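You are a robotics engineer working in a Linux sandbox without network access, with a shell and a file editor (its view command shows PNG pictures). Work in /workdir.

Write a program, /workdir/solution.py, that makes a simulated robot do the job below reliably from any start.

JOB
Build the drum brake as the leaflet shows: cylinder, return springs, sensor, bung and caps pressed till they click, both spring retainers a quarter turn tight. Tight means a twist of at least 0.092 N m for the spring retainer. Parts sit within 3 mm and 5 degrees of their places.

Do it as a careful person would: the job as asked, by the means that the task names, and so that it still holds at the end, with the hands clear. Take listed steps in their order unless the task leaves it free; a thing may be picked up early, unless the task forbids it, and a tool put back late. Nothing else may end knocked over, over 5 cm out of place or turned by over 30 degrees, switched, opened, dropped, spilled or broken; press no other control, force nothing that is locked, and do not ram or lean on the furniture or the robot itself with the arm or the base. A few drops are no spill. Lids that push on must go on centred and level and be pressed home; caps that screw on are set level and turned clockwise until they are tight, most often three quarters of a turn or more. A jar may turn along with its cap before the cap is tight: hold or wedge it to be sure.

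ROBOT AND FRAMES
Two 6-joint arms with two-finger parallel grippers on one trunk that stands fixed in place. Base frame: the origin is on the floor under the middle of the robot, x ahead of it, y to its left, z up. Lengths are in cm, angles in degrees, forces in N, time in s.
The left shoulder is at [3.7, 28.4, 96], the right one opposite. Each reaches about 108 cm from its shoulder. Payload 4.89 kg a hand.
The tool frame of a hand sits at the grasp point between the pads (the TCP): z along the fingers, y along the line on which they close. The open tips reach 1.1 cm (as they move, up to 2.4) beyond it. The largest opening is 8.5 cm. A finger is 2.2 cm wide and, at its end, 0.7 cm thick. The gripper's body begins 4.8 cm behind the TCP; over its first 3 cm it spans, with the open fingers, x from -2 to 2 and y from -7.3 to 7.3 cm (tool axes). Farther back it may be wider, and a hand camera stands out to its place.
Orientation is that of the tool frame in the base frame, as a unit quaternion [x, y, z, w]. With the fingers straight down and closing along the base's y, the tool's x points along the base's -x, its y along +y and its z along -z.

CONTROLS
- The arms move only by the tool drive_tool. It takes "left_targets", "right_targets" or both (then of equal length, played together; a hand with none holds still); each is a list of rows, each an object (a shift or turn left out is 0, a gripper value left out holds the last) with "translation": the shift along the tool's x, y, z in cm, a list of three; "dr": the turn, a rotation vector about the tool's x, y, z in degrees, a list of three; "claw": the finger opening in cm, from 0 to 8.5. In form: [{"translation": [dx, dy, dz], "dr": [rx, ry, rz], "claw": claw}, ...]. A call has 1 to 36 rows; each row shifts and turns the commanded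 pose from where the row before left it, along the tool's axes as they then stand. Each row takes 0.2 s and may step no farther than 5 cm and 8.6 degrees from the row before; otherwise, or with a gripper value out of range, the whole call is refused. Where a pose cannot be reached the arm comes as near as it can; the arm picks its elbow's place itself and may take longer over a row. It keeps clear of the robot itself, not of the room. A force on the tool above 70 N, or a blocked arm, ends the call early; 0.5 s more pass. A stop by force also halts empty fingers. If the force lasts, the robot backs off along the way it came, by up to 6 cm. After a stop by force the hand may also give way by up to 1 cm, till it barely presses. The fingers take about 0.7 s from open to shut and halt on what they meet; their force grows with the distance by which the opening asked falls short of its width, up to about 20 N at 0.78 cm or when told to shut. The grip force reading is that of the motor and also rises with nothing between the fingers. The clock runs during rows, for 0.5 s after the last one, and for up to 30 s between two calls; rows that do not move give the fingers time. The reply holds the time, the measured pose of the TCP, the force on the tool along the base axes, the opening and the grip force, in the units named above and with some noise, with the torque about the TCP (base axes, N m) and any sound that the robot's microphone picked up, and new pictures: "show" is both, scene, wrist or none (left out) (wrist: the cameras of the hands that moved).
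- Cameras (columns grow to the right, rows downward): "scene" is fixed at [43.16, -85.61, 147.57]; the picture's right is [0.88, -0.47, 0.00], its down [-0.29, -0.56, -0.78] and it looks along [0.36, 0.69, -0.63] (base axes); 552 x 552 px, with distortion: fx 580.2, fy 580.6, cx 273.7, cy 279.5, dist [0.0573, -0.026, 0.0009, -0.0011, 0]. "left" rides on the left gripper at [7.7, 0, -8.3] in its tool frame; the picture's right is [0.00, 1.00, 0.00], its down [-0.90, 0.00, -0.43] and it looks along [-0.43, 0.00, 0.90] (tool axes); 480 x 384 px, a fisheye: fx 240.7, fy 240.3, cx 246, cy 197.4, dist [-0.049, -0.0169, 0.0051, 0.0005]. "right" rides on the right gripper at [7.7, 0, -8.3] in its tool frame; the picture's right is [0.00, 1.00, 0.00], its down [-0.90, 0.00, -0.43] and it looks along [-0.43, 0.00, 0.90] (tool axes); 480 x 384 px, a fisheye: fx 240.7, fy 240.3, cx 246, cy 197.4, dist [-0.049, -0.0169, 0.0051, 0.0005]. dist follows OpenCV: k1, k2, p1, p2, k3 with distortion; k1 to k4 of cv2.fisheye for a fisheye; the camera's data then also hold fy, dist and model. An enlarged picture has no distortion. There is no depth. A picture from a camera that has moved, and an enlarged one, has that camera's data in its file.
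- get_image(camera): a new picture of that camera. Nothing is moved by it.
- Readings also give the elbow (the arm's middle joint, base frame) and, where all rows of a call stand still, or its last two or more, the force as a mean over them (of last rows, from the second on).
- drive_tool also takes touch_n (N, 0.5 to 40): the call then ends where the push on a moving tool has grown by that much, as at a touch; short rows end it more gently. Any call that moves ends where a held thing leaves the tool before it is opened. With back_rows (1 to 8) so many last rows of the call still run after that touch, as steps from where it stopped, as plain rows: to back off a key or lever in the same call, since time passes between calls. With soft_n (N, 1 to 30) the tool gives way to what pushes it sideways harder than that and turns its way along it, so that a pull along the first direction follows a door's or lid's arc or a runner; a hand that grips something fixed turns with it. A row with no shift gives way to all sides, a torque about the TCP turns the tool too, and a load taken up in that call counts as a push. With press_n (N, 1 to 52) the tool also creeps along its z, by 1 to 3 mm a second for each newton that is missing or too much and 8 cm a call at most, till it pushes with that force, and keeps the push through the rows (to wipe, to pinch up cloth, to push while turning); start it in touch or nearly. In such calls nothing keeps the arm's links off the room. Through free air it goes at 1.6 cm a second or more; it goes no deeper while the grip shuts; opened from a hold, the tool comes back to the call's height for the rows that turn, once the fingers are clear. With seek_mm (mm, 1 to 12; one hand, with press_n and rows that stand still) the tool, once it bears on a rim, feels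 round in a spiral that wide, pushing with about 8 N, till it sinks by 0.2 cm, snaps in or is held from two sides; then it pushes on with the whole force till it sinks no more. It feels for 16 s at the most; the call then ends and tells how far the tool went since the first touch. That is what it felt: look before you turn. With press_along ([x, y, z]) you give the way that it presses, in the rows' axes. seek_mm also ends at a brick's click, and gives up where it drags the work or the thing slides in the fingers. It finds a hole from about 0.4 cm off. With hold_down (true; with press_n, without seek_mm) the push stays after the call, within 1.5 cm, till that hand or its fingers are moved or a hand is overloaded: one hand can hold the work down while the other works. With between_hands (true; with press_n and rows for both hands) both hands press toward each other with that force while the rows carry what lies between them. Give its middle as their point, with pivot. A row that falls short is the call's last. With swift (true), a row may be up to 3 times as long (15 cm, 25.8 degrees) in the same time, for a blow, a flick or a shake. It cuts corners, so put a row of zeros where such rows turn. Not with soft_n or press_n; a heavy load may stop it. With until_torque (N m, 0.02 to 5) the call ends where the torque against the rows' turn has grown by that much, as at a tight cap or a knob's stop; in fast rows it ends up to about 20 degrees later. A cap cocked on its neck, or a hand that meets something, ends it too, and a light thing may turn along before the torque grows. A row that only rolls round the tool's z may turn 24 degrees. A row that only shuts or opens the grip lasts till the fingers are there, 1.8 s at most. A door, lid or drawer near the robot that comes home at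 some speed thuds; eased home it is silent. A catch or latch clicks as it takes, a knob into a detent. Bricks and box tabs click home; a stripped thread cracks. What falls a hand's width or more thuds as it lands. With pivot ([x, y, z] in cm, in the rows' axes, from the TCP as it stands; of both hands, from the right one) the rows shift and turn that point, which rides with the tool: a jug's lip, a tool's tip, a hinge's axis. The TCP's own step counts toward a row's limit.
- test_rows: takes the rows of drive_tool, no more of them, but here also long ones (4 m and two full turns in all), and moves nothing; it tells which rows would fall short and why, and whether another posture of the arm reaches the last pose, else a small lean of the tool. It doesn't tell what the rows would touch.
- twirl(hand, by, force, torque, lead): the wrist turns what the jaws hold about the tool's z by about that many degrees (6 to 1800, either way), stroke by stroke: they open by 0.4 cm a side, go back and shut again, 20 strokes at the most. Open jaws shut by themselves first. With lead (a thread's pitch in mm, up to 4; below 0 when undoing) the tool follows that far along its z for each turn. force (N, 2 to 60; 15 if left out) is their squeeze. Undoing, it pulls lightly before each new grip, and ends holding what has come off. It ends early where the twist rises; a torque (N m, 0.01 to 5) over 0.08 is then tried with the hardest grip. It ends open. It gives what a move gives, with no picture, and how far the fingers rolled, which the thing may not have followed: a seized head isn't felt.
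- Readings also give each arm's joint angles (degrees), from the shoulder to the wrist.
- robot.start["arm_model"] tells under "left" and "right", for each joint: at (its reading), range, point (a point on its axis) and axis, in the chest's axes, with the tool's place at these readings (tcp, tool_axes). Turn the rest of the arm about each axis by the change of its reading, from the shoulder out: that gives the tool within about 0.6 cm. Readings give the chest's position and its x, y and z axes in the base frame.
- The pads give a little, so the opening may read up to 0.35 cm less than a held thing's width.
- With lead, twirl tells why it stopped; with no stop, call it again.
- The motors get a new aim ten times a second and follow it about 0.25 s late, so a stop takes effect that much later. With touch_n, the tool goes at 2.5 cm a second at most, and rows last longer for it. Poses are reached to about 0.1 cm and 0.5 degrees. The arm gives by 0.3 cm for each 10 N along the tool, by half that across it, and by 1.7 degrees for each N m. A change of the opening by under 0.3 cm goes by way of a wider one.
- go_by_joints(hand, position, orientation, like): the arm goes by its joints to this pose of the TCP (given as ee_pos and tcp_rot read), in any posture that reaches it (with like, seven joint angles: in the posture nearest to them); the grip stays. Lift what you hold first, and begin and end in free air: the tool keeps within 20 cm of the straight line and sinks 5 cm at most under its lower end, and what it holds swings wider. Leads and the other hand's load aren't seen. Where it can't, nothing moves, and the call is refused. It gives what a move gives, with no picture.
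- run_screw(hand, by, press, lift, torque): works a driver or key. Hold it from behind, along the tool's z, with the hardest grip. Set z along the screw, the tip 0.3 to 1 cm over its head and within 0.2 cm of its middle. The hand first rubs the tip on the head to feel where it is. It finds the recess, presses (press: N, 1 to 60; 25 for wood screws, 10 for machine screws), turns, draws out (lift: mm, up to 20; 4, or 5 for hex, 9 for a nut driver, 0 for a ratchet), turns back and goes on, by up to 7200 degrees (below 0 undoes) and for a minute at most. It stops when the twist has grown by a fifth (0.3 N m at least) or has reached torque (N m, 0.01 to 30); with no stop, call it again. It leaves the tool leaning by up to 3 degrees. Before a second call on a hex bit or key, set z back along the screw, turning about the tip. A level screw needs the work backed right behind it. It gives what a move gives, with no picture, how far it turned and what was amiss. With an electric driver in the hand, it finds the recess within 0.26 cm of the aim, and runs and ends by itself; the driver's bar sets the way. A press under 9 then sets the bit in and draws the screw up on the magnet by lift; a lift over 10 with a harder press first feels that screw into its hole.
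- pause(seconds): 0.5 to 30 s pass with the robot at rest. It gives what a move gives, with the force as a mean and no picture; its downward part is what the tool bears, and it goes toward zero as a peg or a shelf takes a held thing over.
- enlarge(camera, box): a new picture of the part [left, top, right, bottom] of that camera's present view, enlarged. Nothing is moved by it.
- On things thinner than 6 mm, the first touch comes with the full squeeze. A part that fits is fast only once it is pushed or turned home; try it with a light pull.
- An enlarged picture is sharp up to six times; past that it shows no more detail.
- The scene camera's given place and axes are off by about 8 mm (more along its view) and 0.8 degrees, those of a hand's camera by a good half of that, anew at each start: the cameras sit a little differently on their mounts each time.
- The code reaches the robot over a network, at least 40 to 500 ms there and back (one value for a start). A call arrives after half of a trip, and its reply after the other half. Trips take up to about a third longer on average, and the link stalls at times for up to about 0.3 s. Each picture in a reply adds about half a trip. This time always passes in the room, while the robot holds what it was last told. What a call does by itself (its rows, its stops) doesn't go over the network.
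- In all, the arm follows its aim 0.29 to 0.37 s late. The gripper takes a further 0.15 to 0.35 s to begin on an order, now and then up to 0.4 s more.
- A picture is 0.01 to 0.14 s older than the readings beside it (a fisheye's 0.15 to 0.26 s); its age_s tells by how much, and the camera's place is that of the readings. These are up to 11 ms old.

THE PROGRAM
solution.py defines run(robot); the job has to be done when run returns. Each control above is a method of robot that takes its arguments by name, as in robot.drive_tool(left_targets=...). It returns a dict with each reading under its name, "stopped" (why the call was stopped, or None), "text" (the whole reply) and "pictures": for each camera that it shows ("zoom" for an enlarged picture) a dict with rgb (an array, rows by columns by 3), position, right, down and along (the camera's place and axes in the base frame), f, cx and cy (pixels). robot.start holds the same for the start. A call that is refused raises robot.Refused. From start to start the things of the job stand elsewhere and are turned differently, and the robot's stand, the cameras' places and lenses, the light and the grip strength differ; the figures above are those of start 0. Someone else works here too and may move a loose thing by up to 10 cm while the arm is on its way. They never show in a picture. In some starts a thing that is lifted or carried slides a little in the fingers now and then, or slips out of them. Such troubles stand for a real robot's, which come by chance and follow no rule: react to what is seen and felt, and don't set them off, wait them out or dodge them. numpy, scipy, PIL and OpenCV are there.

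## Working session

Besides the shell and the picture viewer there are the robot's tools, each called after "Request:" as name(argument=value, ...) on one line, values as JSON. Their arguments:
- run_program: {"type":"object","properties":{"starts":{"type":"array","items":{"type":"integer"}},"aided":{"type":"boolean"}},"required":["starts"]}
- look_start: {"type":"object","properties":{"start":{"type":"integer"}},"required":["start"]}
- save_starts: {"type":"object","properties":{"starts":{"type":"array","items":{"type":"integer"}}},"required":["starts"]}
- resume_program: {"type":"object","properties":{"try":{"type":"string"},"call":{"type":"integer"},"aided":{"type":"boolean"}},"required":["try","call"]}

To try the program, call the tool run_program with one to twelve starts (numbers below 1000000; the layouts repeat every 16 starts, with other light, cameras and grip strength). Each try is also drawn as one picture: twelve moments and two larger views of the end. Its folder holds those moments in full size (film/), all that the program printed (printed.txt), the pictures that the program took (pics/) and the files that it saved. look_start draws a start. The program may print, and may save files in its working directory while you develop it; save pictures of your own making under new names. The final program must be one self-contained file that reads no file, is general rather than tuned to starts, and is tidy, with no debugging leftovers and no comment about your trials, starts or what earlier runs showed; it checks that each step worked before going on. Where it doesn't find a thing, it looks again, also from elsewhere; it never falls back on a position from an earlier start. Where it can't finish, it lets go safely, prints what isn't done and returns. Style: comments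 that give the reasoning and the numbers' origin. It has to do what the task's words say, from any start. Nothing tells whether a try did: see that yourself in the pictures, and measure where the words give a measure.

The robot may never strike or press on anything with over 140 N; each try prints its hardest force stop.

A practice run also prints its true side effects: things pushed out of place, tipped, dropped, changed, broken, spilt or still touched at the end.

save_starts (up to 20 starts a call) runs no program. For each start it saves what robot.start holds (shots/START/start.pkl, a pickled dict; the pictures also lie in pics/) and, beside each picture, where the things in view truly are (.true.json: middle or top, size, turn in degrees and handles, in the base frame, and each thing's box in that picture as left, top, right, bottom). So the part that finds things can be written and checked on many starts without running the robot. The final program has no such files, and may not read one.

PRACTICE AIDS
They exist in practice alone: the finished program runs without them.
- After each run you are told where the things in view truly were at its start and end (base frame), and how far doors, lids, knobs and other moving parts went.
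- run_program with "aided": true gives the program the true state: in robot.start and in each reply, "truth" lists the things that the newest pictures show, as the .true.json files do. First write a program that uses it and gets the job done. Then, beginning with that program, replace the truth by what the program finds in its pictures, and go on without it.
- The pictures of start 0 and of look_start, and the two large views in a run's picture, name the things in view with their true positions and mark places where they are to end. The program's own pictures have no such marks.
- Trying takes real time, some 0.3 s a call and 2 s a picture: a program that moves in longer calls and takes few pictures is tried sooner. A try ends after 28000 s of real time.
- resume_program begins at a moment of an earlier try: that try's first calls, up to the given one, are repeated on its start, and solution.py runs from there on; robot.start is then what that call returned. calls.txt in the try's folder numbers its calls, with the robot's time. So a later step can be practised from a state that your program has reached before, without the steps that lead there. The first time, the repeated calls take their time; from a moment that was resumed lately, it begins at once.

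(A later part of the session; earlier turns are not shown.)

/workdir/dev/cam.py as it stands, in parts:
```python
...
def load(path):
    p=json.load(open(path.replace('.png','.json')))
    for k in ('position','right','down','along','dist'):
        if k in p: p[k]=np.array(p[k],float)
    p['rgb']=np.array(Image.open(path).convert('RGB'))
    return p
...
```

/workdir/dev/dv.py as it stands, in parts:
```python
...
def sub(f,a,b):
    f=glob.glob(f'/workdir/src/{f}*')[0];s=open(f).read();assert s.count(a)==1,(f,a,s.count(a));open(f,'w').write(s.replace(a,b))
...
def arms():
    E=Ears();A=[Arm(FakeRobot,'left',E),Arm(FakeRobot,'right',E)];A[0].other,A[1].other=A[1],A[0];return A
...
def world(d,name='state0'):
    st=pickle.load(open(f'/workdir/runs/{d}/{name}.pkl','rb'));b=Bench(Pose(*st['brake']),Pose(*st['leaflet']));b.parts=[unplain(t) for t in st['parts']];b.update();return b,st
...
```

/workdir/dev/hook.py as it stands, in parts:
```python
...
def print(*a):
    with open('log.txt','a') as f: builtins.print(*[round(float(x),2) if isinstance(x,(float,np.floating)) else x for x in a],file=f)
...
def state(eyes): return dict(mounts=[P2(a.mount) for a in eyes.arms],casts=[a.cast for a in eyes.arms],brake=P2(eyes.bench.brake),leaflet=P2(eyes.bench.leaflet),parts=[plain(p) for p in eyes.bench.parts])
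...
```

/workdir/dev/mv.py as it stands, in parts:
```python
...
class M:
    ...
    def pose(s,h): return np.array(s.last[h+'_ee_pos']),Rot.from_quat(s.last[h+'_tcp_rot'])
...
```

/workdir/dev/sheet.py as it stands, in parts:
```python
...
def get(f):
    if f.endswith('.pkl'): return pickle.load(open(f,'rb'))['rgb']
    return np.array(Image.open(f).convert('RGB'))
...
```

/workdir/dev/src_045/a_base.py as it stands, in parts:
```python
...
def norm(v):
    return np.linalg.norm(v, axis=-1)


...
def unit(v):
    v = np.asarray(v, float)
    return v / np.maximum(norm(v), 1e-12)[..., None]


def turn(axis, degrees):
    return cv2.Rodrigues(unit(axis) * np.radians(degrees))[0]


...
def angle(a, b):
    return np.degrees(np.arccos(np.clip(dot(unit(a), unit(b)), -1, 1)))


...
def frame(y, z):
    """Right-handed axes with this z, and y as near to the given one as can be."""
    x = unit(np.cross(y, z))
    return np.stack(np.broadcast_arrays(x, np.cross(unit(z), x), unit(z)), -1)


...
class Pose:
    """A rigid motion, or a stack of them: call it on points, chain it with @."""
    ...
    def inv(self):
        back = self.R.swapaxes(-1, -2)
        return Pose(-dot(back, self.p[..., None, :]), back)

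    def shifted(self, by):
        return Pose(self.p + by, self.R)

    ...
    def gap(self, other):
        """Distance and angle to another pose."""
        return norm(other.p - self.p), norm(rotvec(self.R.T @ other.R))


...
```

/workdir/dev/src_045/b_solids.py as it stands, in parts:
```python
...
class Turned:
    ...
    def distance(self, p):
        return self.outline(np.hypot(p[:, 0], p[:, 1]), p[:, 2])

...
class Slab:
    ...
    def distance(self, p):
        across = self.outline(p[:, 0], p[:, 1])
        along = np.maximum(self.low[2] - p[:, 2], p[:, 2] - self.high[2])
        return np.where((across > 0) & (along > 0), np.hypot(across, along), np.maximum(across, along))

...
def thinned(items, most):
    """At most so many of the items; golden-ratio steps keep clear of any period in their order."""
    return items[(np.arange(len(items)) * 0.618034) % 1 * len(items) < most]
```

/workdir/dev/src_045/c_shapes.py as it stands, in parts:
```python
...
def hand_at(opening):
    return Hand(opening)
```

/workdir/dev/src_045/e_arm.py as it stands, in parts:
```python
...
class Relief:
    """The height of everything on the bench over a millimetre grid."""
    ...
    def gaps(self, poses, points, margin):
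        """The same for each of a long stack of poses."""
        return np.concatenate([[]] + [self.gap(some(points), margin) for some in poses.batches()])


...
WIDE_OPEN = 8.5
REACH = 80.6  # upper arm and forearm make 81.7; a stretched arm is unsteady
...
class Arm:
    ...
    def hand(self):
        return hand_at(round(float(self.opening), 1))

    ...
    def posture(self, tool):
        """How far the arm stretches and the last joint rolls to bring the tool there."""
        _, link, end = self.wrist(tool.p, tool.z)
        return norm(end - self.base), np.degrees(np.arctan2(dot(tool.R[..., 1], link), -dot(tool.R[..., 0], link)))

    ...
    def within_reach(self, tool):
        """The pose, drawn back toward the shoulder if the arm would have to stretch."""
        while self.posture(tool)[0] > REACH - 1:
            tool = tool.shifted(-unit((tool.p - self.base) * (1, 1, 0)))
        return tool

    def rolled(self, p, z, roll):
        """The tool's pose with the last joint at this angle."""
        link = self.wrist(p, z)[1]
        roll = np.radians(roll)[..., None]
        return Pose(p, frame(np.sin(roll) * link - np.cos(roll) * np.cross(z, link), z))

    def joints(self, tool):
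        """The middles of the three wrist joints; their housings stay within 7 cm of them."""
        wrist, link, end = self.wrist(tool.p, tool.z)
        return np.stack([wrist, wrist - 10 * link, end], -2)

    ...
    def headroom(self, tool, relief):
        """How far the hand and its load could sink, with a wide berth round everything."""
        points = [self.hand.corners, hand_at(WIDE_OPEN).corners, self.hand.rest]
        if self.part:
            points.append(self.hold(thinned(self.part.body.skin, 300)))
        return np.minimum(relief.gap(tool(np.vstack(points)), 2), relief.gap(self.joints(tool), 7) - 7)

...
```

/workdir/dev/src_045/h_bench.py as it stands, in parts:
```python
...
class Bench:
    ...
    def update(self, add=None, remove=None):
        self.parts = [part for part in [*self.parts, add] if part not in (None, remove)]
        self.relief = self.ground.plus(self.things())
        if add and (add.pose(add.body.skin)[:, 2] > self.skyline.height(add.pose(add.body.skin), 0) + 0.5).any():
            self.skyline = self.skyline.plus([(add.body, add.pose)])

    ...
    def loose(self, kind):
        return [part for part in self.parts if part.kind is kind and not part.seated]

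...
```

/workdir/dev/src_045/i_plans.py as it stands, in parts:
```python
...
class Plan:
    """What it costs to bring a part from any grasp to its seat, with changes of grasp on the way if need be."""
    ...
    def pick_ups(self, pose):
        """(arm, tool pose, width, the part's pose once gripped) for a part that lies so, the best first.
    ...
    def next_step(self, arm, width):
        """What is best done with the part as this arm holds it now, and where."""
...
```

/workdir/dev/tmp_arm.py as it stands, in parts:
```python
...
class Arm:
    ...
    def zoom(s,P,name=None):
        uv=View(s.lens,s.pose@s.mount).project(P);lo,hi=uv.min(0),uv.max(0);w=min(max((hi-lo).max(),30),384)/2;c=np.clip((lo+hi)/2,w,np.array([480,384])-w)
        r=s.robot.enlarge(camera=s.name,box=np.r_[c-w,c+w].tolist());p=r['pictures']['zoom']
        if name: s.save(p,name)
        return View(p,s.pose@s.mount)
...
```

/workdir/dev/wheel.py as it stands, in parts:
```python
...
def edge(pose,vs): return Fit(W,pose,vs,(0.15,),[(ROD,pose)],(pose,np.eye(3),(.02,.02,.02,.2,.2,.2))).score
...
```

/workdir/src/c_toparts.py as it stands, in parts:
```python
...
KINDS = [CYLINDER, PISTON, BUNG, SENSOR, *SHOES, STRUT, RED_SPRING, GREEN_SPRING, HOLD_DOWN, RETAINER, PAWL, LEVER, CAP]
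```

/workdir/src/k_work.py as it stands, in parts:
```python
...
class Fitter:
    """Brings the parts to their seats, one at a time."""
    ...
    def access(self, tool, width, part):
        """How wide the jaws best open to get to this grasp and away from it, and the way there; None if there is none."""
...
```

```bash
cd /workdir && python - <<'E'
import json,glob,numpy as np,cv2
np.set_printoptions(precision=1,suppress=True)
calls=[l.split() for l in open('runs/046_start123/calls.txt')]
en=[c for c in calls if c[-1]=='enlarge']
fs=sorted(glob.glob('runs/046_start123/pics/*zoom.json'))
print(len(en),len(fs))
for i,(c,f) in enumerate(zip(en,fs)):
    if i>=len(en)-112 and i<len(en)-78 or i>=len(en)-6:
        j=json.load(open(f));p=np.array(j['position']);a=np.array(j['along'])
        print(i,c[0],c[1],f[-13:-5],p,a)
ims=[cv2.resize(cv2.imread(f),(400,400)) for f in fs[-6:]]
cv2.imwrite('pics/s123.png',np.vstack([np.hstack(ims[:3]),np.hstack(ims[3:])]))
E
sed -n 105,157p src/c_shapes.py
```

```text
247 247
135 486 1292.8 543_zoom [ 78.7 -24.8 116.1] [ 0.2 -0.1 -1. ]
136 488 1297.3 545_zoom [ 82.3 -17.9  87.9] [ 0.1 -0.7 -0.7]
137 490 1301.5 547_zoom [ 74.3 -32.5  87.7] [ 0.8  0.  -0.6]
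138 492 1307.2 549_zoom [ 78.9 -24.3  89.2] [ 0.3 -0.2 -0.9]
139 495 1311.9 552_zoom [ 76.1 -22.2  87.5] [ 0.7 -0.5 -0.5]
140 497 1316.2 554_zoom [ 79.5 -38.2  87.4] [ 0.6  0.7 -0.5]
141 499 1323.2 557_zoom [ 84.4 -21.6 115.9] [ 0.2 -0.5 -0.9]
142 501 1325.8 559_zoom [ 84.4 -35.4 116.2] [ 0.2 -0.1 -1. ]
143 503 1330.0 561_zoom [ 77.6 -27.7  92.8] [ 0.5 -0.  -0.8]
144 505 1333.0 563_zoom [ 74.9 -11.1  93. ] [ 0.5 -0.5 -0.7]
145 507 1338.1 565_zoom [ 69.2 -30.6  87.9] [ 0.8  0.4 -0.5]
146 509 1344.1 567_zoom [ 86.  -29.8  87.9] [-0.7  0.5 -0.5]
147 511 1351.5 569_zoom [ 79.2 -33.2  87.5] [-0.2  0.8 -0.5]
148 513 1357.5 571_zoom [ 65.9 -23.1  87.5] [ 0.8 -0.1 -0.5]
149 515 1362.6 573_zoom [ 66.8 -26.9  87.3] [ 0.8  0.2 -0.5]
150 517 1366.4 575_zoom [ 84.1 -35.1  91.1] [ 0.2  0.7 -0.6]
151 519 1372.3 577_zoom [ 71.5 -32.7  87.5] [ 0.5  0.7 -0.5]
152 521 1377.3 579_zoom [ 90.4 -27.2  91.4] [-0.7  0.3 -0.7]
153 524 1388.3 582_zoom [ 76.8 -15.6 116. ] [ 0.2 -0.4 -0.9]
154 526 1390.8 584_zoom [ 76.5 -29.6 116. ] [ 0.2 -0.1 -1. ]
155 528 1397.5 587_zoom [ 72.2 -32.5  87.8] [ 0.5  0.7 -0.5]
156 530 1402.5 589_zoom [ 90.7 -27.7  91.7] [-0.7  0.3 -0.7]
157 533 1415.8 592_zoom [ 61.4   1.7 116.1] [ 0.5  0.3 -0.8]
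158 535 1419.1 594_zoom [ 89.6   1.6 116.2] [ 0.5  0.3 -0.8]
159 537 1422.0 596_zoom [ 89.3  20.9 116.1] [ 0.5  0.3 -0.8]
160 539 1424.9 598_zoom [ 89.3  39.7 116.1] [ 0.5  0.3 -0.8]
161 541 1428.2 600_zoom [ 61.4  40.  116.3] [ 0.5  0.3 -0.8]
162 543 1431.2 602_zoom [ 61.9  20.3 115.8] [ 0.5  0.3 -0.8]
163 546 1441.5 605_zoom [ 61.3 -23.8 115.8] [ 0.5 -0.3 -0.8]
164 548 1444.8 607_zoom [ 89.2 -23.7 115.7] [ 0.5 -0.3 -0.8]
165 550 1447.7 609_zoom [ 89.5 -42.9 116.1] [ 0.5 -0.3 -0.8]
166 552 1450.6 611_zoom [ 89.2 -61.8 115.9] [ 0.5 -0.3 -0.8]
167 554 1454.0 613_zoom [ 61.1 -62.  116. ] [ 0.5 -0.3 -0.8]
168 556 1456.9 615_zoom [ 61.4 -42.8 116.1] [ 0.5 -0.3 -0.8]
241 712 1826.7 776_zoom [ 89.8 -42.6 116.2] [ 0.5 -0.3 -0.8]
242 714 1830.0 778_zoom [ 89.  -62.  116.1] [ 0.5 -0.3 -0.8]
243 716 1833.3 780_zoom [ 61.5 -61.5 116. ] [ 0.5 -0.3 -0.8]
244 718 1836.2 782_zoom [ 61.1 -42.9 115.8] [ 0.5 -0.3 -0.8]
245 720 1842.3 784_zoom [ 68.5 -25.6  89.9] [ 0.7 -0.4 -0.7]
246 722 1848.4 786_zoom [ 84.8 -29.4  88.1] [-0.9  0.1 -0.5]
                  (0.95, 0.11), (1.3, 0.11), (1.3, 0.52), (1.2, 0.62), (1.3, 0.72), (1.3, 1.15), (1.095, 1.31),
                  (0.655, 1.31), (0.655, 1.75), (0.5, 1.9), (0, 1.9)]
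BUNG_PROFILE = [(0, 0), (0.53, 0), (0.65, 0.12), (0.65, 0.69), (1, 0.69), (1, 0.94), (0.78, 1.1), (0.65, 1.1),
                (0.65, 2.2), (0.55, 2.3), (0, 2.3)]
SENSOR_PROFILE = [(0, 0), (0.335, 0), (0.445, 0.11), (0.445, 1.42), (0.79, 1.42), (0.79, 3.05), (0.67, 3.17),
                  (0.59, 3.17), (0.59, 4), (0.41, 4), (0.41, 3.17), (0, 3.17)]
HOLD_DOWN_PROFILE = [(0.26, 0), (0.73, 0), (0.73, 0.15), (0.69, 0.15), (0.69, 2.05), (0.73, 2.05), (0.73, 2.2),
                     (0.26, 2.2)]
RETAINER_PROFILE = [(0.25, 0), (0.976, 0), (0.976, 0.9), (0.79, 0.9), (0.69, 0.53), (0.25, 0.53)]
CAP_PROFILE = [(0.3, 0), (0.74, 0), (0.74, 0.875), (0.63, 0.98), (0, 0.98), (0, 0.7), (0.3, 0.7)]

PLATE, TRAYS = plate_body(), trays_body()
STRUT_ROD, STAR_WHEEL = Body([rod((-5.4, 0, 0), (5.4, 0, 0), 0.49)]), Body([rod((-3.8, 0, 0), (-3.4, 0, 0), 0.97)])
BRAKE_TOP = Body([rod(5.4 * Z, 5.45 * Z, PLATE_RADIUS)])
# The leaflet's stand, from the middle of its lower edge: a tent 42 cm wide whose face leans back by
# 30 degrees. The body is a centimetre larger, as its printed frame may be taken for its edge.
LEAFLET_HALF, LEAFLET_SLOPE = 21, turn(X, 60)
LEAFLET = Body([Box((-22, 22), (-1, 31), (0.9, 1), Pose(R=LEAFLET_SLOPE)), Box((-22, 22), (14, 21), (27, 27.1))], step=0.5)


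# ---------------------------------------------------------------------------- the hand

PAD_HALF = 1.1
CAMERA_CORNERS = (10, -1.5, -8.3), (10, 1.5, -8.3)


def tip_reach(opening):
    """How far the tips stand out beyond the TCP: the fingers swing on links of 5.7 cm."""
    return 2.4 - 5.715 + np.sqrt(5.715 ** 2 - (opening / 2 - 0.6) ** 2)


class Hand:
    """The gripper at some opening, in the tool's frame."""

    def __init__(self, opening):
        tip, half = tip_reach(opening), opening / 2

        def pair(wide, outer, first, last, inner=0.0):
            return [Box((-wide, wide), (s * (half + inner), s * (half + outer)), (tip - last, tip - first)) for s in (1, -1)]

        fingers = pair(PAD_HALF, 0.7, 0, 3.8) + pair(0.72, 1.2, 0.62, 1, 0.7) + pair(0.72, 1.33, 1, 3.9, 0.7)
        rest = pair(1.5, 2.9, 3.9, 6.5) + [
            Box((-2, 2), (-half - 4, half + 4), (-5.5, tip - 6.3)), Box((-2, 2), (-7.3, 7.3), (-9.5, -5.5)),
            Box((-5.5, 4), (-4, 4), (-14, -8.3)), Box((4, 10), (-1.5, 1.5), (-11.5, -8.3))]
        self.whole = Body(fingers + rest)
        self.body = Body(fingers + rest[:-2])  # what may stand in a camera's way
        self.fingers, self.rest = surface(fingers, 0.38), surface(rest, 1.2)
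        self.corners = surface(fingers, 9)


@functools.lru_cache(maxsize=None)
def hand_at(opening):
    return Hand(opening)Traceback (most recent call last):
  File "<stdin>", line 11, in <module>
cv2.error: OpenCV(4.12.0) /io/opencv/modules/imgproc/src/resize.cpp:4208: error: (-215:Assertion failed) !ssize.empty() in function 'resize'
```

View /workdir/pics/s123.png

```text
The path /workdir/pics/s123.png does not exist. Please provide a valid path.
```

```bash
cd /workdir && python - <<'E'
import json,glob,numpy as np,cv2
np.set_printoptions(precision=1,suppress=True)
calls=[l.split() for l in open('runs/046_start123/calls.txt')]
en=[c for c in calls if c[-1]=='enlarge']
fs=sorted(glob.glob('runs/046_start123/pics/*zoom.json'))
for i,(c,f) in enumerate(zip(en,fs)):
    if 127<=i<135:
        j=json.load(open(f));p=np.array(j['position']);a=np.array(j['along'])
        print(i,c[0],c[1],f[-13:-5],p,a)
ims=[cv2.putText(cv2.resize(cv2.imread(fs[i][:-4]+'png'),(300,300)),str(i),(5,20),0,.6,(0,255,255),2) for i in (131,132,133,134,145,146,147,148,149,150,151,152)]
cv2.imwrite('pics/s123.png',np.vstack([np.hstack(ims[k:k+4]) for k in (0,4,8)]))
E
sed -n 468,482p runs/046_start123/calls.txt | paste - - - -
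```

```text
127 450 1222.1 506_zoom [81.4  0.4 98.5] [-0.  -0.5 -0.8]
128 453 1231.5 509_zoom [ 74.2 -13.   96.2] [-0.   0.2 -1. ]
129 468 1251.6 525_zoom [ 66.2 -11.5  94.5] [ 0.6  0.3 -0.7]
130 470 1256.3 527_zoom [ 82.1 -10.7  93.9] [-0.7  0.2 -0.7]
131 472 1263.7 529_zoom [ 65.9 -33.1  88.9] [ 0.4 -0.1 -0.9]
132 480 1278.8 537_zoom [ 77.6 -28.9  93.3] [ 0.1  0.7 -0.7]
133 482 1282.2 539_zoom [ 75.7 -11.4  95.7] [ 0.5  0.1 -0.9]
134 484 1290.3 541_zoom [ 78.7 -11.  116. ] [ 0.2 -0.4 -0.9]
468 1251.6 s enlarge	469 1256.2 s drive_tool	470 1256.3 s enlarge	471 1263.6 s drive_tool
472 1263.7 s enlarge	473 1265.8 s drive_tool	474 1267.1 s drive_tool	475 1268.9 s drive_tool
476 1271.3 s drive_tool	477 1275.3 s drive_tool	478 1276.5 s drive_tool	479 1278.7 s drive_tool
480 1278.8 s enlarge	481 1282.1 s drive_tool	482 1282.2 s enlarge	
```

View /workdir/pics/s123.png

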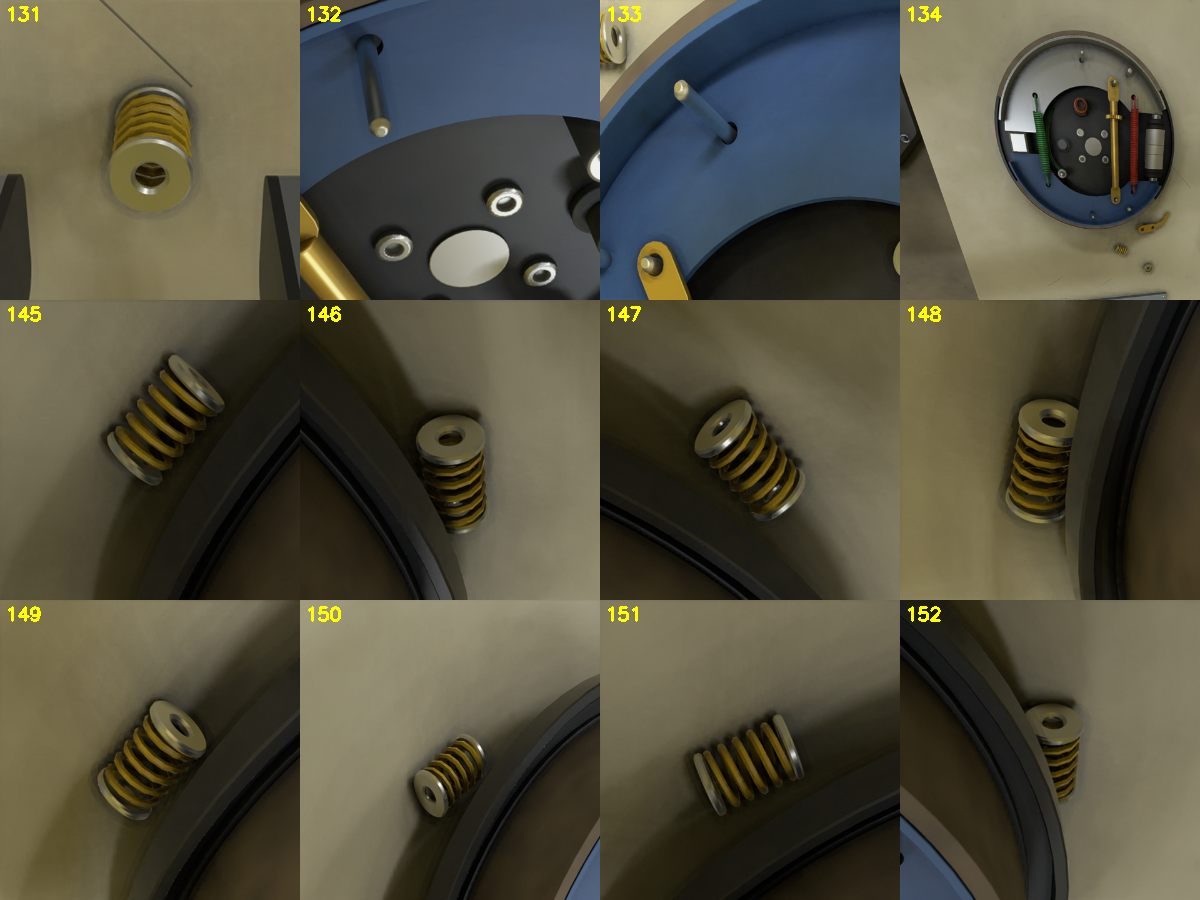

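```bash
cd /workdir && cat dev/dv.py | head -70; cat dev/mc.py | head -60; grep -n "def lattice" -A6 src/b_solids.py; grep -n "def distance" -A22 src/b_solids.py | tail -28; for k in "hand over" "set down" seat; do echo $k; awk -v k="step $k" '/^==/{n=$2 " " $3; sub(/ [0-9]+$/,"",n)} index($0,k){c[n]++} END{for(i in c) printf "%s:%d; ", i,c[i]; print ""}' runs/04[234]_*/log.txt; done
```

```text
import glob,pickle,json,sys,os,time
for _f in sorted(glob.glob('/workdir/src/*.py')): exec(compile(open(_f).read(),_f,'exec'))
from PIL import Image
from sheet import sheet
np.set_printoptions(precision=3,suppress=True,linewidth=170,legacy='1.25')
CAL=pickle.load(open('/workdir/dev/cal.pkl','rb'))
if 'View' not in globals():
  class View:
    def __init__(s,pic,eye): s.rgb=pic['rgb'];s.eye=eye;s.f=np.array([pic['f'],pic.get('fy',pic['f'])]);s.c=np.array([pic['cx'],pic['cy']])
    def project(s,P):
        c=s.eye.inv(P);return c[...,:2]/c[...,2:]*s.f+s.c
def lv(f,s=0):
    p=pickle.load(open(f if f[0]=='/' else '/workdir/runs/'+f+'.pkl','rb'));m,Q=CAL[s][p['hand']]
    T=Pose(p['tcp'],Rotation.from_quat(p['quat']).as_matrix())
    v=View(p,T@Pose(m,Q.as_matrix()));v.tool=T;v.width=p.get('width',8.5);return v
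def grid(v,o,ex,ey,xr,yr,s,step=1,gam=.7):
    """ex to the right, ey up"""
    xs=np.arange(xr[0],xr[1],1/s);ys=np.arange(yr[1],yr[0],-1/s);u,w=np.meshgrid(xs,ys)
    m=v.project(np.array(o)+u[...,None]*np.array(ex)+w[...,None]*np.array(ey)).astype('f4')
    im=cv2.remap(v.rgb,m,None,cv2.INTER_CUBIC);im=(255*(im/255.)**gam).astype('u1');ov=im.copy()
    for a in np.arange(np.ceil(xr[0]/step)*step,xr[1],step): x=int(round((a-xr[0])*s));cv2.line(ov,(x,0),(x,9999),(0,255,255));cv2.putText(im,f'{a:g}',(x+1,10),0,.35,(255,0,0))
    for a in np.arange(np.ceil(yr[0]/step)*step,yr[1],step): y=int(round((yr[1]-a)*s));cv2.line(ov,(0,y),(9999,y),(0,255,255));cv2.putText(im,f'{a:g}',(0,y-1),0,.35,(255,0,0))
    return cv2.addWeighted(im,.75,ov,.25,0)
def pack(ims,W=1600,out='/workdir/pics/s.png'):
    x=y=h=0;pos=[]
    for im in ims:
        if x+im.shape[1]>W and x: x=0;y+=h+3;h=0
        pos.append((x,y));x+=im.shape[1]+3;h=max(h,im.shape[0])
    C=np.zeros((y+h,max(p[0]+i.shape[1] for p,i in zip(pos,ims)),3),'u1')
    for (x,y),im in zip(pos,ims): C[y:y+im.shape[0],x:x+im.shape[1]]=im
    Image.fromarray(C).save(out)
def sdir(s): return glob.glob(f'/workdir/runs/00[89]_start{s}')[0]
def mosaic0(s,res=8):
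    hub=CAL[s]['hub'];xs=np.arange(38,-28,-1/res);ys=np.arange(62,-64,-1/res)
    G=np.stack(np.meshgrid(xs+hub[0],ys+hub[1],[75.],indexing='ij'),-1)[:,:,0];best=np.full(G.shape[:2],1e9);out=np.zeros(G.shape,'u1')
    for f in sorted(glob.glob(sdir(s)+'/tile*.pkl')):
        v=lv(f,s);m=v.project(G).astype('f4');c=norm((G-v.eye.p)[...,:2])+.001*np.abs(m-240).max(-1);c[np.abs(m-239.5).max(-1)>238]=1e9
        k=c<best;out[k]=cv2.remap(v.rgb,m,None,cv2.INTER_LINEAR)[k];best[k]=c[k]
    return out
def over(v,items,gam=.7,size=None):
    im=(255*(v.rgb/255.)**gam).astype('u1');k=1
    if size: k=size/im.shape[0];im=cv2.resize(im,None,fx=k,fy=k,interpolation=cv2.INTER_AREA if k<1 else cv2.INTER_CUBIC)
    for b,p in items:
        P,T,w=b.visible_edges(p.inv(v.eye.p),2500)
        for q in (v.project(p(P))+.5)*k-.5:
            if 0<=q[0]<im.shape[1]-1 and 0<=q[1]<im.shape[0]-1: im[int(q[1]+.5),int(q[0]+.5)]=(255,0,255)
    return im
import re
def dimfit(text,cases,rounds=4,reach=.12,step=.1,most=500,fixed=False,prior=.15):
    """text: expression with name=value list first; cases: [(pose,[views])]"""
    head,expr=text.split(';',1);names=[t.split('=')[0].strip() for t in head.split(',')];x=np.array([float(t.split('=')[1]) for t in head.split(',')]);x0=x.copy()
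    def solids(x): return eval(expr,{**globals(),**dict(zip(names,x))})
    def pts(x): return np.vstack([s.pose(np.vstack(list(s.edges(step)))[:,0]) for s in solids(x)])
    from scipy.spatial import cKDTree
    poses=[c[0] for c in cases]
    for it in range(rounds):
        B=Body(solids(x),step);P0=pts(x);tree=cKDTree(P0);D=[]
        for i in range(len(x)):
            for e in(1e-4,-1e-4):
                P1=pts(x+e*np.eye(len(x))[i])
                if len(P1)==len(P0): D.append((P1-P0)/e);break
            else: D.append(P0*0);print('no derivative',names[i])
        D=np.array(D);n=len(x);N=np.zeros((n+6*len(cases),)*2);b=np.zeros(len(N));sc=[]
        r=reach*(1 if it<rounds/2 else .6)
        for k,(c,views) in enumerate(cases):
            if not fixed: f=Fit(B,poses[k],views,(.3,.12) if it==0 else (.08,),most=most);poses[k]=f.pose;sc.append(f.score)
            for v in views:
                p=Probes(B,poses[k],v,r,(),most)
                if not len(p.place): continue
                off,w,met=p.match(poses[k],r/3);idx=tree.query(p.place)[1]
from dv import *
A=arms();rng=np.random.default_rng(int(sys.argv[1]))
d='022_start38';states=sorted(int(re.findall(r'state(\d+)',f)[0]) for f in glob.glob(f'/workdir/runs/{d}/state*'))
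todo=[(k,s) for k in KINDS for s in k.seats]
F=Fitter.__new__(Fitter);F.arms=A
for (kind,seat),n in list(zip(todo,states))[int(sys.argv[1])%2::2]:
    b,st=world(d,f'state{n}');b.update(remove=b.loose(kind)[0]);F.bench=b
    t=time.time();plan=Plan(kind,b.brake@seat,A,b);t1=time.time()-t
    bad=[];N=0;ask=0
    while N<30:
        rest=kind.rests[rng.integers(len(kind.rests))];xy=rng.uniform((-40,-17),(40,17))*(.35 if N%3==0 else 1)
        pose=Pose(b.brake([*xy,BENCH]),turn(Z,rng.uniform(0,360)))@kind.lying(rest)
        rel=b.relief if norm(xy)<12.5 else b.floor.plus([(p.body,p.pose) for p in b.parts if not p.seated])
        pts=pose(kind.body.skin);pose=pose.shifted(-rel.gap(pts,0)*Z)
        h=rel.height(pts,0)
        if kind.body.radius<4 and np.ptp(h)>.3 or norm(xy)>12.5 and (np.ptp(h)>1.1 or PLATE.distance(b.brake.inv(pose(kind.body.skin))).min()<0): continue
        N+=1
        c=next((c for c in plan.pick_ups(pose) if F.access(*c[1:3],Part(kind,pose,1))),None)
        if c is None: bad.append((*xy.round(0),round(norm(xy),1),round(pose.z[2],1)))
        else: ask+=c[3].gap(pose)[1]>5
    print(kind.name,len(plan.grasps.costs),round(t1,1),round(time.time()-t),plan.value.min(1),'askew',ask,'bad',len(bad),bad,flush=True)
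155:def lattice(*axes):
156-    return np.stack(np.meshgrid(*axes, indexing='ij'), -1).reshape(-1, len(axes))
157-
158-
159-def surface(solids, step):
160-    """Points all over the faces of these solids, at most a step apart."""
161-    found = []
132-    path = np.array(path, float)
133-    return one_side(path) + one_side(path[::-1])
134-
135-
--
181:    def distance(self, points, reach=FAR):
182-        """Signed distance of points, cut off at reach."""
183-        flat = points.reshape(-1, 3)
184-        result = np.full(len(flat), reach)
185-        if len(flat):
186-            columns = np.ascontiguousarray(flat.T)
187-            close = ((self.lows - reach < columns.max(1)) & (self.highs + reach > columns.min(1))).all(1)
188-            for i in np.flatnonzero(close):
189-                near = np.flatnonzero(((columns > self.lows[i, :, None] - reach)
190-                                       & (columns < self.highs[i, :, None] + reach)).all(0))
191-                solid = self.solids[i]
192-                local = (flat[near] - solid.pose.p) @ solid.pose.R
193-                result[near] = np.minimum(result[near], solid.distance(local))
194-        return result.reshape(points.shape[:-1])
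195-
196-    @functools.cached_property
197-    def edges(self):
198-        rows = []
199-        for solid in self.solids:
200-            local = np.vstack(list(solid.edges(self.step))) @ solid.pose.R.T
201-            local[:, 0] += solid.pose.p
202-            rows.append(local)
203-        rows = np.vstack(rows)
hand over
bung:1; pawl:3; red return:23; strut:3; lever:1; green return:16; 
set down
bung:1; spring retainer:12; red return:6; pawl:8; hold-down spring:3; strut:1; wheel cylinder:3; piston:19; pivot cap:7; lever:4; green return:5; 
seat
blue shoe:24; bung:26; pawl:24; spring retainer:49; red return:28; silver shoe:26; hold-down spring:48; strut:24; piston:50; wheel cylinder:24; pivot cap:50; sensor:25; lever:25; green return:26; 
```

```bash
cd /workdir && grep -n "^def arms" -A12 dev/dv.py; grep -n "^def world" -A8 dev/dv.py; grep -n "^def sub" -A6 dev/dv.py; ls runs/044_start105/state*; grep -n "^class Chart" -A32 src/g_search.py
```

```text
109:def arms():
110-    E=Ears();A=[Arm(FakeRobot,'left',E),Arm(FakeRobot,'right',E)];A[0].other,A[1].other=A[1],A[0];return A
111-def lw(f):
112-    p=pickle.load(open(f,'rb'));v=View(p,Pose(*p['eye']));v.cast=p.get('cast');v.tool=Pose(*p['tool']);v.screens=[(hand_at(round(w,1)).body,Pose(a,b)) for w,a,b in p['hands']];v.name=os.path.basename(f)[:-4];return v
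113-def unplain(t):
114-    p=Part(KINDS[t[0]],Pose(t[1],t[2]),t[3]);p.seated=t[4];return p
115-def world(d,name='state0'):
116-    st=pickle.load(open(f'/workdir/runs/{d}/{name}.pkl','rb'));b=Bench(Pose(*st['brake']),Pose(*st['leaflet']));b.parts=[unplain(t) for t in st['parts']];b.update();return b,st
117-def sweep(d,st,b):
118-    vs=(lws(d+'/*sweep*') or lws(d+'/*overview*'))[:12]
119-    for v in vs: v.cast=st['casts'][v.name.endswith('right')]
120-    return vs,[b.brake([-y*sd,x,BENCH+1.3]) for sd in(1,-1) for x,y in ((-9,13),(19,13),(19,32),(19,51),(-9,51),(-9,32))]
121-def rss():
115:def world(d,name='state0'):
116-    st=pickle.load(open(f'/workdir/runs/{d}/{name}.pkl','rb'));b=Bench(Pose(*st['brake']),Pose(*st['leaflet']));b.parts=[unplain(t) for t in st['parts']];b.update();return b,st
117-def sweep(d,st,b):
118-    vs=(lws(d+'/*sweep*') or lws(d+'/*overview*'))[:12]
119-    for v in vs: v.cast=st['casts'][v.name.endswith('right')]
120-    return vs,[b.brake([-y*sd,x,BENCH+1.3]) for sd in(1,-1) for x,y in ((-9,13),(19,13),(19,32),(19,51),(-9,51),(-9,32))]
121-def rss():
105:def sub(f,a,b):
106-    f=glob.glob(f'/workdir/src/{f}*')[0];s=open(f).read();assert s.count(a)==1,(f,a,s.count(a));open(f,'w').write(s.replace(a,b))
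107-class FakeRobot:
108-    start=pickle.load(open('/workdir/shots/0/start.pkl','rb'))
109-def arms():
110-    E=Ears();A=[Arm(FakeRobot,'left',E),Arm(FakeRobot,'right',E)];A[0].other,A[1].other=A[1],A[0];return A
111-def lw(f):
runs/044_start105/state161.pkl
runs/044_start105/state185.pkl
runs/044_start105/state259.pkl
runs/044_start105/state311.pkl
runs/044_start105/state350.pkl
runs/044_start105/state372.pkl
runs/044_start105/state397.pkl
runs/044_start105/state422.pkl
runs/044_start105/state468.pkl
runs/044_start105/state518.pkl
runs/044_start105/state568.pkl
runs/044_start105/state593.pkl
runs/044_start105/state616.pkl
runs/044_start105/state672.pkl
runs/044_start105/state714.pkl
runs/044_start105/state783.pkl
runs/044_start105/state805.pkl
runs/044_start105/state827.pkl
5:class Chart:
6-    """The edges of a steep view, mapped on to a level and sorted by their direction, for sliding sketches over."""
7-
8-    SCALE, WAYS = 12, 8  # cells to a cm, directions
9-
10-    def __init__(self, view, middle, half, known=(), blank=lambda points, eye: np.zeros(points.shape[:2], bool)):
11-        """known are the things whose edges count for little, blank tells the points where nothing is sought."""
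12-        self.view, self.middle, self.half = view, middle, 5 * int(half / 5 + 1)  # so that every stride fits
13-        self.spreads = {}
14-        steps = np.arange(2 * self.half * self.SCALE) / self.SCALE - self.half
15-        pixels = 1 / (self.SCALE * view.pixel_size(middle))
16-        smooth = cv2.GaussianBlur(view.rgb, (0, 0), 0.35 * pixels)
17-        strips = (middle + lattice(some, steps, [0]).reshape(len(some), -1, 3) for some in np.array_split(steps, 10))
18-        rgb, shown, blanked = map(np.vstack, zip(*[
19-            (view.sample(smooth, points), view.shows(points, 3 + 2 * pixels), blank(points, view.eye.p)) for points in strips]))
20-        field = edge_field(rgb, shown, blur=0.8)
21-        size, way = norm(field), heading(field)
22-        clear = (shown & ~blanked) * size ** 2 / (1 + size ** 2)
23-        self.layers = np.array([np.uint8(255 * clear * np.maximum(np.cos(np.radians(way - 360 * k / self.WAYS)), 0) ** 1.5)
24-                                for k in range(self.WAYS)])
25-        taken = np.zeros_like(self.layers)
26-        for body, pose in known:
27-            place, direction, _ = body.visible_edges(pose.inv(view.eye.p), len(body.edges))
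28-            ways, cells = self.locate(pose(place), direction @ pose.R.T)
29-            inside = ((cells >= 0) & (cells < len(steps))).all(1)
30-            for k in (-1, 0, 1):
31-                taken[(ways[inside] + k) % self.WAYS, *cells[inside].T] = 1
32-        for layer, marks in zip(self.layers, taken):
33-            layer[cv2.dilate(marks, np.ones((5, 5), np.uint8)) > 0] = 70
34-
35-    def locate(self, points, directions):
36-        """The layers and cells in which these bits of edge appear."""
37-        eye = self.view.eye.p
```

```bash
cd /workdir && ./dv <<'E'
sub('e_',"""    def route(self, goal, relief):
        \"\"\"Poses that lead to the goal, no higher than needed and without passing the last joint's stop.\"\"\"
        first, last = self.posture(self.pose)[1], self.posture(goal)[1]
        swivel = np.hypot(last - first, angle(self.pose.z, goal.z)) + 0.7 * norm(goal.p - self.pose.p)
        share = np.linspace(0, 1, int(max(norm(goal.p - self.pose.p) / 3.5, swivel / 7.8)) + 2)[:, None]
        path = self.rolled(self.pose.p + share * (goal.p - self.pose.p),
                           unit(self.pose.z + share * (goal.z - self.pose.z)), first + share[:, 0] * (last - first))
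        if self.part:  # a load is carried low, so that it does not fall far if it slips
            path.p[:, 2] = min(self.pose.p[2], goal.p[2])
        needed = ndimage.maximum_filter1d(path.p[:, 2] - self.headroom(path, relief) + 1.5, 3)
        heights = np.maximum(path.p[:, 2], needed)
        path.p[:, 2] = np.minimum(np.maximum.accumulate(heights), np.maximum.accumulate(heights[::-1])[::-1])
        for _ in range(2):  # up there the arm reaches less far
            beyond = np.maximum(self.posture(path)[0] - REACH, 0)
            path.p -= beyond[:, None] * unit((path.p - self.base) * (1, 1, 0))
        return path
""","""    def curve(self, goal, relief, bow):
        \"\"\"Poses that lead to the goal, no higher than needed and without passing the last joint's stop.

        They swing out to one side by the share bow of the distance.
        \"\"\"
        first, last, chord = self.posture(self.pose)[1], self.posture(goal)[1], goal.p - self.pose.p
        length = norm(chord) * np.hypot(1, 2.2 * bow)
        swivel = np.hypot(last - first, angle(self.pose.z, goal.z)) + 0.7 * length
        share = np.linspace(0, 1, int(max(length / (1.8 if self.part else 3.5), swivel / 7.8)) + 2)[:, None]
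        path = self.rolled(self.pose.p + share * chord + bow * np.sin(np.pi * share) * np.cross(Z, chord),
                           unit(self.pose.z + share * (goal.z - self.pose.z)), first + share[:, 0] * (last - first))
        if self.part:  # a load is carried low, so that it does not fall far if it slips
            path.p[:, 2] = min(self.pose.p[2], goal.p[2])
        for _ in range(4):
            needed = ndimage.maximum_filter1d(path.p[:, 2] - self.headroom(path, relief) + 1.5, 3)
            heights = np.maximum(path.p[:, 2], needed)
            path.p[:, 2] = np.minimum(np.maximum.accumulate(heights), np.maximum.accumulate(heights[::-1])[::-1])
            beyond = np.maximum(self.posture(path)[0] - REACH, 0)  # up there the arm reaches less far
            path.p -= beyond[:, None] * unit((path.p - self.base) * (1, 1, 0))
            if beyond.max() < 0.2:
                break
        return path

    def route(self, goal, relief):
        \"\"\"The straight way; but a part that may roll some 3 cm for each cm of fall keeps low, and back from the bench's edge.\"\"\"
        bows = (0, 0.2, -0.2, 0.4, -0.4) if self.part and self.part.kind.round else [0]
        return min((self.curve(goal, relief, bow) for bow in bows), key=lambda path: np.exp(path.p @ (3 * Z - X) / 7).sum())
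""")
sub('h_',"""    def things(self):
""","""    def berth(self, kind):
        \"\"\"What the hands keep above while they carry such a part.

        A long one may swing down unnoticed. A round one only clears the brake as it stands, and the
        loose parts wherever someone may have put them; 1.2 cm of their height are within a route's margin.
        \"\"\"
        if not kind.round or len(self.parts) + 1 < sum(len(one.seats) for one in KINDS):
            return self.skyline
        tallest = max([1.2] + [np.ptp(part.pose(part.body.skin)[:, 2]) for part in self.parts if not part.seated])
        return Relief(np.maximum(self.relief.maps[0], self.floor.maps[0] + round(100 * (tallest - 1.2))))

    def things(self):
""")
E
cat > dev/ev_carry.py <<'E'
from dv import *
A=arms();F=Fitter.__new__(Fitter);F.arms=A
todo=[(k,s) for k in KINDS for s in k.seats]
tot={}
def haz(b,arm,path):
    P=path(arm.hold(arm.part.body.centre));h=P[:,2]-1-b.level-1.5*(norm((P-b.brake.p)[:,:2])<11)
    return (0.3*np.exp(-(P[:,0]-b.brake.p[0]+22.5)/h)).sum()
for d in sys.argv[1:]:
  states=sorted(int(re.findall(r'state(\d+)',f)[0]) for f in glob.glob(f'/workdir/runs/{d}/state*'))
  for (kind,seat),n in list(zip(todo,states)):
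    if not kind.round: continue
    b,st=world(d,f'state{n}');part=min(b.loose(kind),key=lambda p:norm(p.middle-b.brake(seat.p)));F.bench=b
    plan=Plan(kind,b.brake@seat,A,b);b.update(remove=part)
    arm,tool,width,gr=next(c for c in plan.pick_ups(part.pose) if F.access(*c[1:3],part))
    way=F.access(tool,width,part)[1]
    arm.part,arm.hold,arm.width,arm.opening=part,tool.inv@part.pose,width,np.array(width);arm.other.part=None;arm.other.pose=arm.other.home
    step,where=plan.next_step(arm,width)
    out=[]
    for name,rel,sy,bow in (('old',b.skyline,0,0),('low',b.berth(kind),1.5,0),('bow',b.berth(kind),1.5,1)):
        r=(lambda g:arm.route(g,rel)) if bow else (lambda g:arm.curve(g,rel,0))
        arm.pose=tool.shifted(.25*Z-2.5*way)
        s=Pose(b.brake((-4*arm.side,sy,10)),turn(Z,-arm.side*5*kind.body.radius)@frame(arm.side*X,-Z))
        if name!='old': s=s.shifted((2-arm.headroom(s,rel))*Z)
        s=arm.within_reach(s);p1=r(s);arm.pose=s
        g=where.shifted(2*Z) if step=='set down' else where.shifted((kind.depth+.35)*plan.seat.z+3*Z) if step=='seat' else where[0]
        p2=r(g);H=haz(b,arm,p1)+haz(b,arm,p2);tot[name]=tot.get(name,0)+H
        out.append(f'{name} {H:.2f} n{len(p1.p)}+{len(p2.p)} z{p1.p[0,2]:.0f}/{p1.p[:,2].max():.1f}/{s.p[2]:.1f}/{p2.p[:,2].max():.1f}')
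    print(kind.name[:7].ljust(7),step[:4],*out,sep=' | ')
print(tot)
E
cd dev && time python ev_carry.py 044_start105 044_start102
```

```text
piston  | seat | old 0.37 n28+7 z84/88.3/87.0/88.3 | low 0.09 n27+6 z82/86.1/84.1/85.2 | bow 0.09 n27+6 z82/86.1/84.1/85.2
piston  | set  | old 1.03 n27+15 z83/86.9/87.0/86.9 | low 0.48 n27+15 z82/86.2/83.5/86.1 | bow 0.35 n29+15 z82/84.8/83.5/86.1
bung    | seat | old 0.66 n26+15 z84/87.7/87.0/87.7 | low 0.19 n26+15 z83/85.4/83.6/85.6 | bow 0.07 n28+15 z82/84.9/83.6/84.4
sensor  | seat | old 0.72 n17+15 z85/88.2/87.0/88.2 | low 0.12 n17+15 z82/83.9/84.4/85.0 | bow 0.12 n17+15 z82/83.9/84.4/85.0
hold-do | seat | old 0.78 n21+9 z83/86.9/87.0/87.0 | low 0.34 n21+9 z81/86.6/84.9/86.6 | bow 0.19 n28+11 z81/85.6/84.9/86.6
hold-do | seat | old 0.56 n22+4 z83/86.5/87.0/87.0 | low 0.29 n22+5 z80/86.3/84.7/86.3 | bow 0.15 n29+5 z80/85.2/84.7/86.3
spring  | set  | old 2.23 n20+20 z83/87.3/87.0/87.3 | low 1.11 n20+20 z80/87.0/85.3/86.8 | bow 0.65 n25+21 z80/86.3/85.3/87.0
spring  | seat | old 0.67 n27+12 z83/86.6/87.0/87.0 | low 0.29 n27+12 z79/86.3/84.7/86.3 | bow 0.17 n36+12 z79/85.3/84.7/86.3
pivot c | seat | old 1.16 n13+12 z85/86.8/87.0/87.0 | low 0.68 n13+12 z80/85.2/85.3/85.5 | bow 0.67 n13+12 z80/85.2/85.3/85.5
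pivot c | seat | old 0.32 n19+10 z83/86.9/87.0/87.0 | low 0.16 n18+10 z81/86.4/85.5/85.5 | bow 0.09 n24+11 z81/85.8/85.5/85.5
piston  | seat | old 0.81 n27+7 z84/88.5/87.0/88.3 | low 0.49 n27+6 z84/88.1/83.8/84.9 | bow 0.17 n27+6 z84/84.9/83.8/84.9
piston  | set  | old 1.61 n20+11 z83/86.9/87.0/86.9 | low 1.18 n20+10 z82/86.6/83.5/86.1 | bow 0.89 n26+13 z84/86.1/83.5/84.8
bung    | seat | old 0.58 n23+13 z84/87.7/87.0/87.7 | low 0.15 n22+13 z82/85.1/83.6/85.5 | bow 0.06 n24+13 z82/84.3/83.6/84.6
sensor  | seat | old 0.65 n22+9 z85/88.0/87.0/88.0 | low 0.27 n21+9 z84/86.4/84.2/84.8 | bow 0.17 n23+9 z84/84.8/84.2/84.8
hold-do | seat | old 0.35 n20+8 z85/87.9/87.0/87.9 | low 0.23 n20+9 z86/86.6/85.8/87.3 | bow 0.21 n20+9 z86/86.6/85.8/87.3
hold-do | seat | old 0.32 n22+4 z83/86.9/87.0/87.0 | low 0.19 n22+5 z81/86.1/85.1/86.6 | bow 0.14 n23+5 z81/85.6/85.1/86.6
spring  | seat | old 0.72 n21+12 z83/86.6/87.0/87.0 | low 0.31 n21+12 z80/86.3/84.6/86.3 | bow 0.15 n27+13 z80/85.3/84.6/86.3
spring  | seat | old 1.78 n24+12 z83/86.6/87.0/87.0 | low 0.60 n24+12 z79/86.3/84.6/86.3 | bow 0.33 n32+12 z79/86.1/84.6/86.3
pivot c | seat | old 0.37 n19+6 z83/86.8/87.0/87.0 | low 0.19 n19+6 z81/86.8/85.4/85.5 | bow 0.08 n25+6 z81/85.5/85.4/85.5
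pivot c | seat | old 0.82 n27+9 z83/87.0/87.0/87.0 | low 0.24 n28+8 z80/87.0/85.5/85.5 | bow 0.11 n36+9 z80/86.1/85.5/85.5
{'old': 16.51839571415549, 'low': 7.609417510240872, 'bow': 4.894169195962106}
real	0m13.736s
user	0m18.608s
sys	0m0.404s
```

```bash
cd /workdir && ./dv <<'E'
sub('e_',"""        points = [self.hand.corners, hand_at(WIDE_OPEN).corners, self.hand.rest]
        if self.part:
            points.append(self.hold(thinned(self.part.body.skin, 300)))
        return np.minimum(relief.gap(tool(np.vstack(points)), 2), relief.gap(self.joints(tool), 7) - 7)
""","""        more = self.hold(thinned(self.part.body.skin, 300)) if self.part else hand_at(WIDE_OPEN).corners  # it may open on its way
        return np.minimum(relief.gap(tool(np.vstack([self.hand.corners, self.hand.rest, more])), 2), relief.gap(self.joints(tool), 7) - 7)
""")
E
cat >> dev/ev_carry.py <<'E'
E
cat > dev/ev_spots.py <<'E'
from dv import *
A=arms();F=Fitter.__new__(Fitter);F.arms=A
todo=[(k,s) for k in KINDS for s in k.seats]
def haz(b,arm,path):
    P=path(arm.hold(arm.part.body.centre));h=P[:,2]-1-b.level-1.5*(norm((P-b.brake.p)[:,:2])<11)
    return (0.3*np.exp(-(P[:,0]-b.brake.p[0]+22.5)/h)).sum()
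T=0
for d in [f'044_start{s}' for s in range(101,109)]:
  states=sorted(int(re.findall(r'state(\d+)',f)[0]) for f in glob.glob(f'/workdir/runs/{d}/state*'))
  for (kind,seat),n in list(zip(todo,states)):
    if not kind.round: continue
    b,st=world(d,f'state{n}')
    if not b.loose(kind): continue
    part=min(b.loose(kind),key=lambda p:norm(p.middle-b.brake(seat.p)));F.bench=b
    plan=Plan(kind,b.brake@seat,A,b);b.update(remove=part)
    arm,tool,width,gr=next(c for c in plan.pick_ups(part.pose) if F.access(*c[1:3],part))
    way=F.access(tool,width,part)[1]
    arm.part,arm.hold,arm.width,arm.opening=part,tool.inv@part.pose,width,np.array(width);arm.other.part=None;arm.other.pose=arm.other.home
    arm.pose=tool.shifted(.25*Z-2.5*way)
    step,where=plan.next_step(arm,width)
    if step=='set down':
        p=arm.route(where.shifted(2*Z),b.berth(kind));T+=haz(b,arm,p)
        print(d[-3:],kind.name[:8],arm.name,b.brake.p[:2].round(),b.brake.inv(part.middle)[:2].round(),'->',b.brake.inv(where(arm.hold(kind.body.centre)))[:2].round(),round(haz(b,arm,p),2),p.p[:,2].max().round(1),b.berth(kind) is b.skyline)
    elif step!='seat': print(kind.name,step)
print(T)
E
cd dev && python ev_carry.py 044_start105 044_start102 | tail -1; python ev_spots.py
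```

```text
{'old': 16.32145553613962, 'low': 7.191745807266663, 'bow': 4.367170118934126}
102 piston left [80. -1.] [-31. -19.] -> [-18.   4.] 0.84 82.2 False
104 piston left [85. -6.] [-42.   0.] -> [-18.  -3.] 0.08 83.4 False
104 spring r right [85. -6.] [23. 11.] -> [-16.  -8.] 0.3 86.3 False
105 piston left [80. -6.] [-48.   7.] -> [ 16. -10.] 0.34 86.4 False
105 spring r right [80. -6.] [ 28. -17.] -> [ 14. -12.] 0.11 79.9 False
106 piston left [80.  4.] [-48.  -5.] -> [-12. -14.] 0.34 84.1 False
106 spring r right [80.  4.] [39. -5.] -> [16. -8.] 0.0 79.3 False
108 piston left [86. -6.] [-45.  -8.] -> [-14. -12.] 0.34 83.9 False
108 spring r right [86. -6.] [25. 15.] -> [-18.  -4.] 0.12 85.3 False
2.4629244719292234
```

```bash
cd /workdir && ./dv <<'E'
sub('i_',"""                 + norm(places.p - bench.brake.p) / 30 + (bench.relief.gaps(places, footprint, 3.5) < -0.1)
                 + np.where(edge > 2, 8 / np.maximum(edge, 2), np.inf))""",
"""                 + (norm(places.p - bench.brake.p) + norm(places.p - arm.pose.p)) / 60
                 + (bench.relief.gaps(places, footprint, 3.5) < -0.1)
                 + np.where(edge > 2, (20 if self.kind.round else 8) / np.maximum(edge, 2), np.inf))""")
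sub('i_',"""        free = np.flatnonzero(bench.relief.gaps(places, footprint, 1.5) > -0.1)
        places, y = places[free], y[free]
""","""        places = places[bench.relief.gaps(places, footprint, 1.5) > -0.1]
""")
E
cd dev; python ev_spots.py
```

```text
102 piston left [80. -1.] [-31. -19.] -> [-18.   4.] 0.84 82.2 False
104 piston left [85. -6.] [-42.   0.] -> [-18.  -3.] 0.08 83.4 False
104 spring r right [85. -6.] [23. 11.] -> [-16.  -8.] 0.3 86.3 False
105 piston left [80. -6.] [-48.   7.] -> [-16.   0.] 0.03 83.4 False
105 spring r right [80. -6.] [ 28. -17.] -> [ 14. -12.] 0.11 79.9 False
106 piston left [80.  4.] [-48.  -5.] -> [-14. -13.] 0.36 84.2 False
106 spring r right [80.  4.] [39. -5.] -> [18. -6.] 0.0 79.3 False
108 piston left [86. -6.] [-45.  -8.] -> [-22. -10.] 0.33 84.0 False
108 spring r right [86. -6.] [25. 15.] -> [-18.  -2.] 0.1 85.4 False
2.1520222534244775
```

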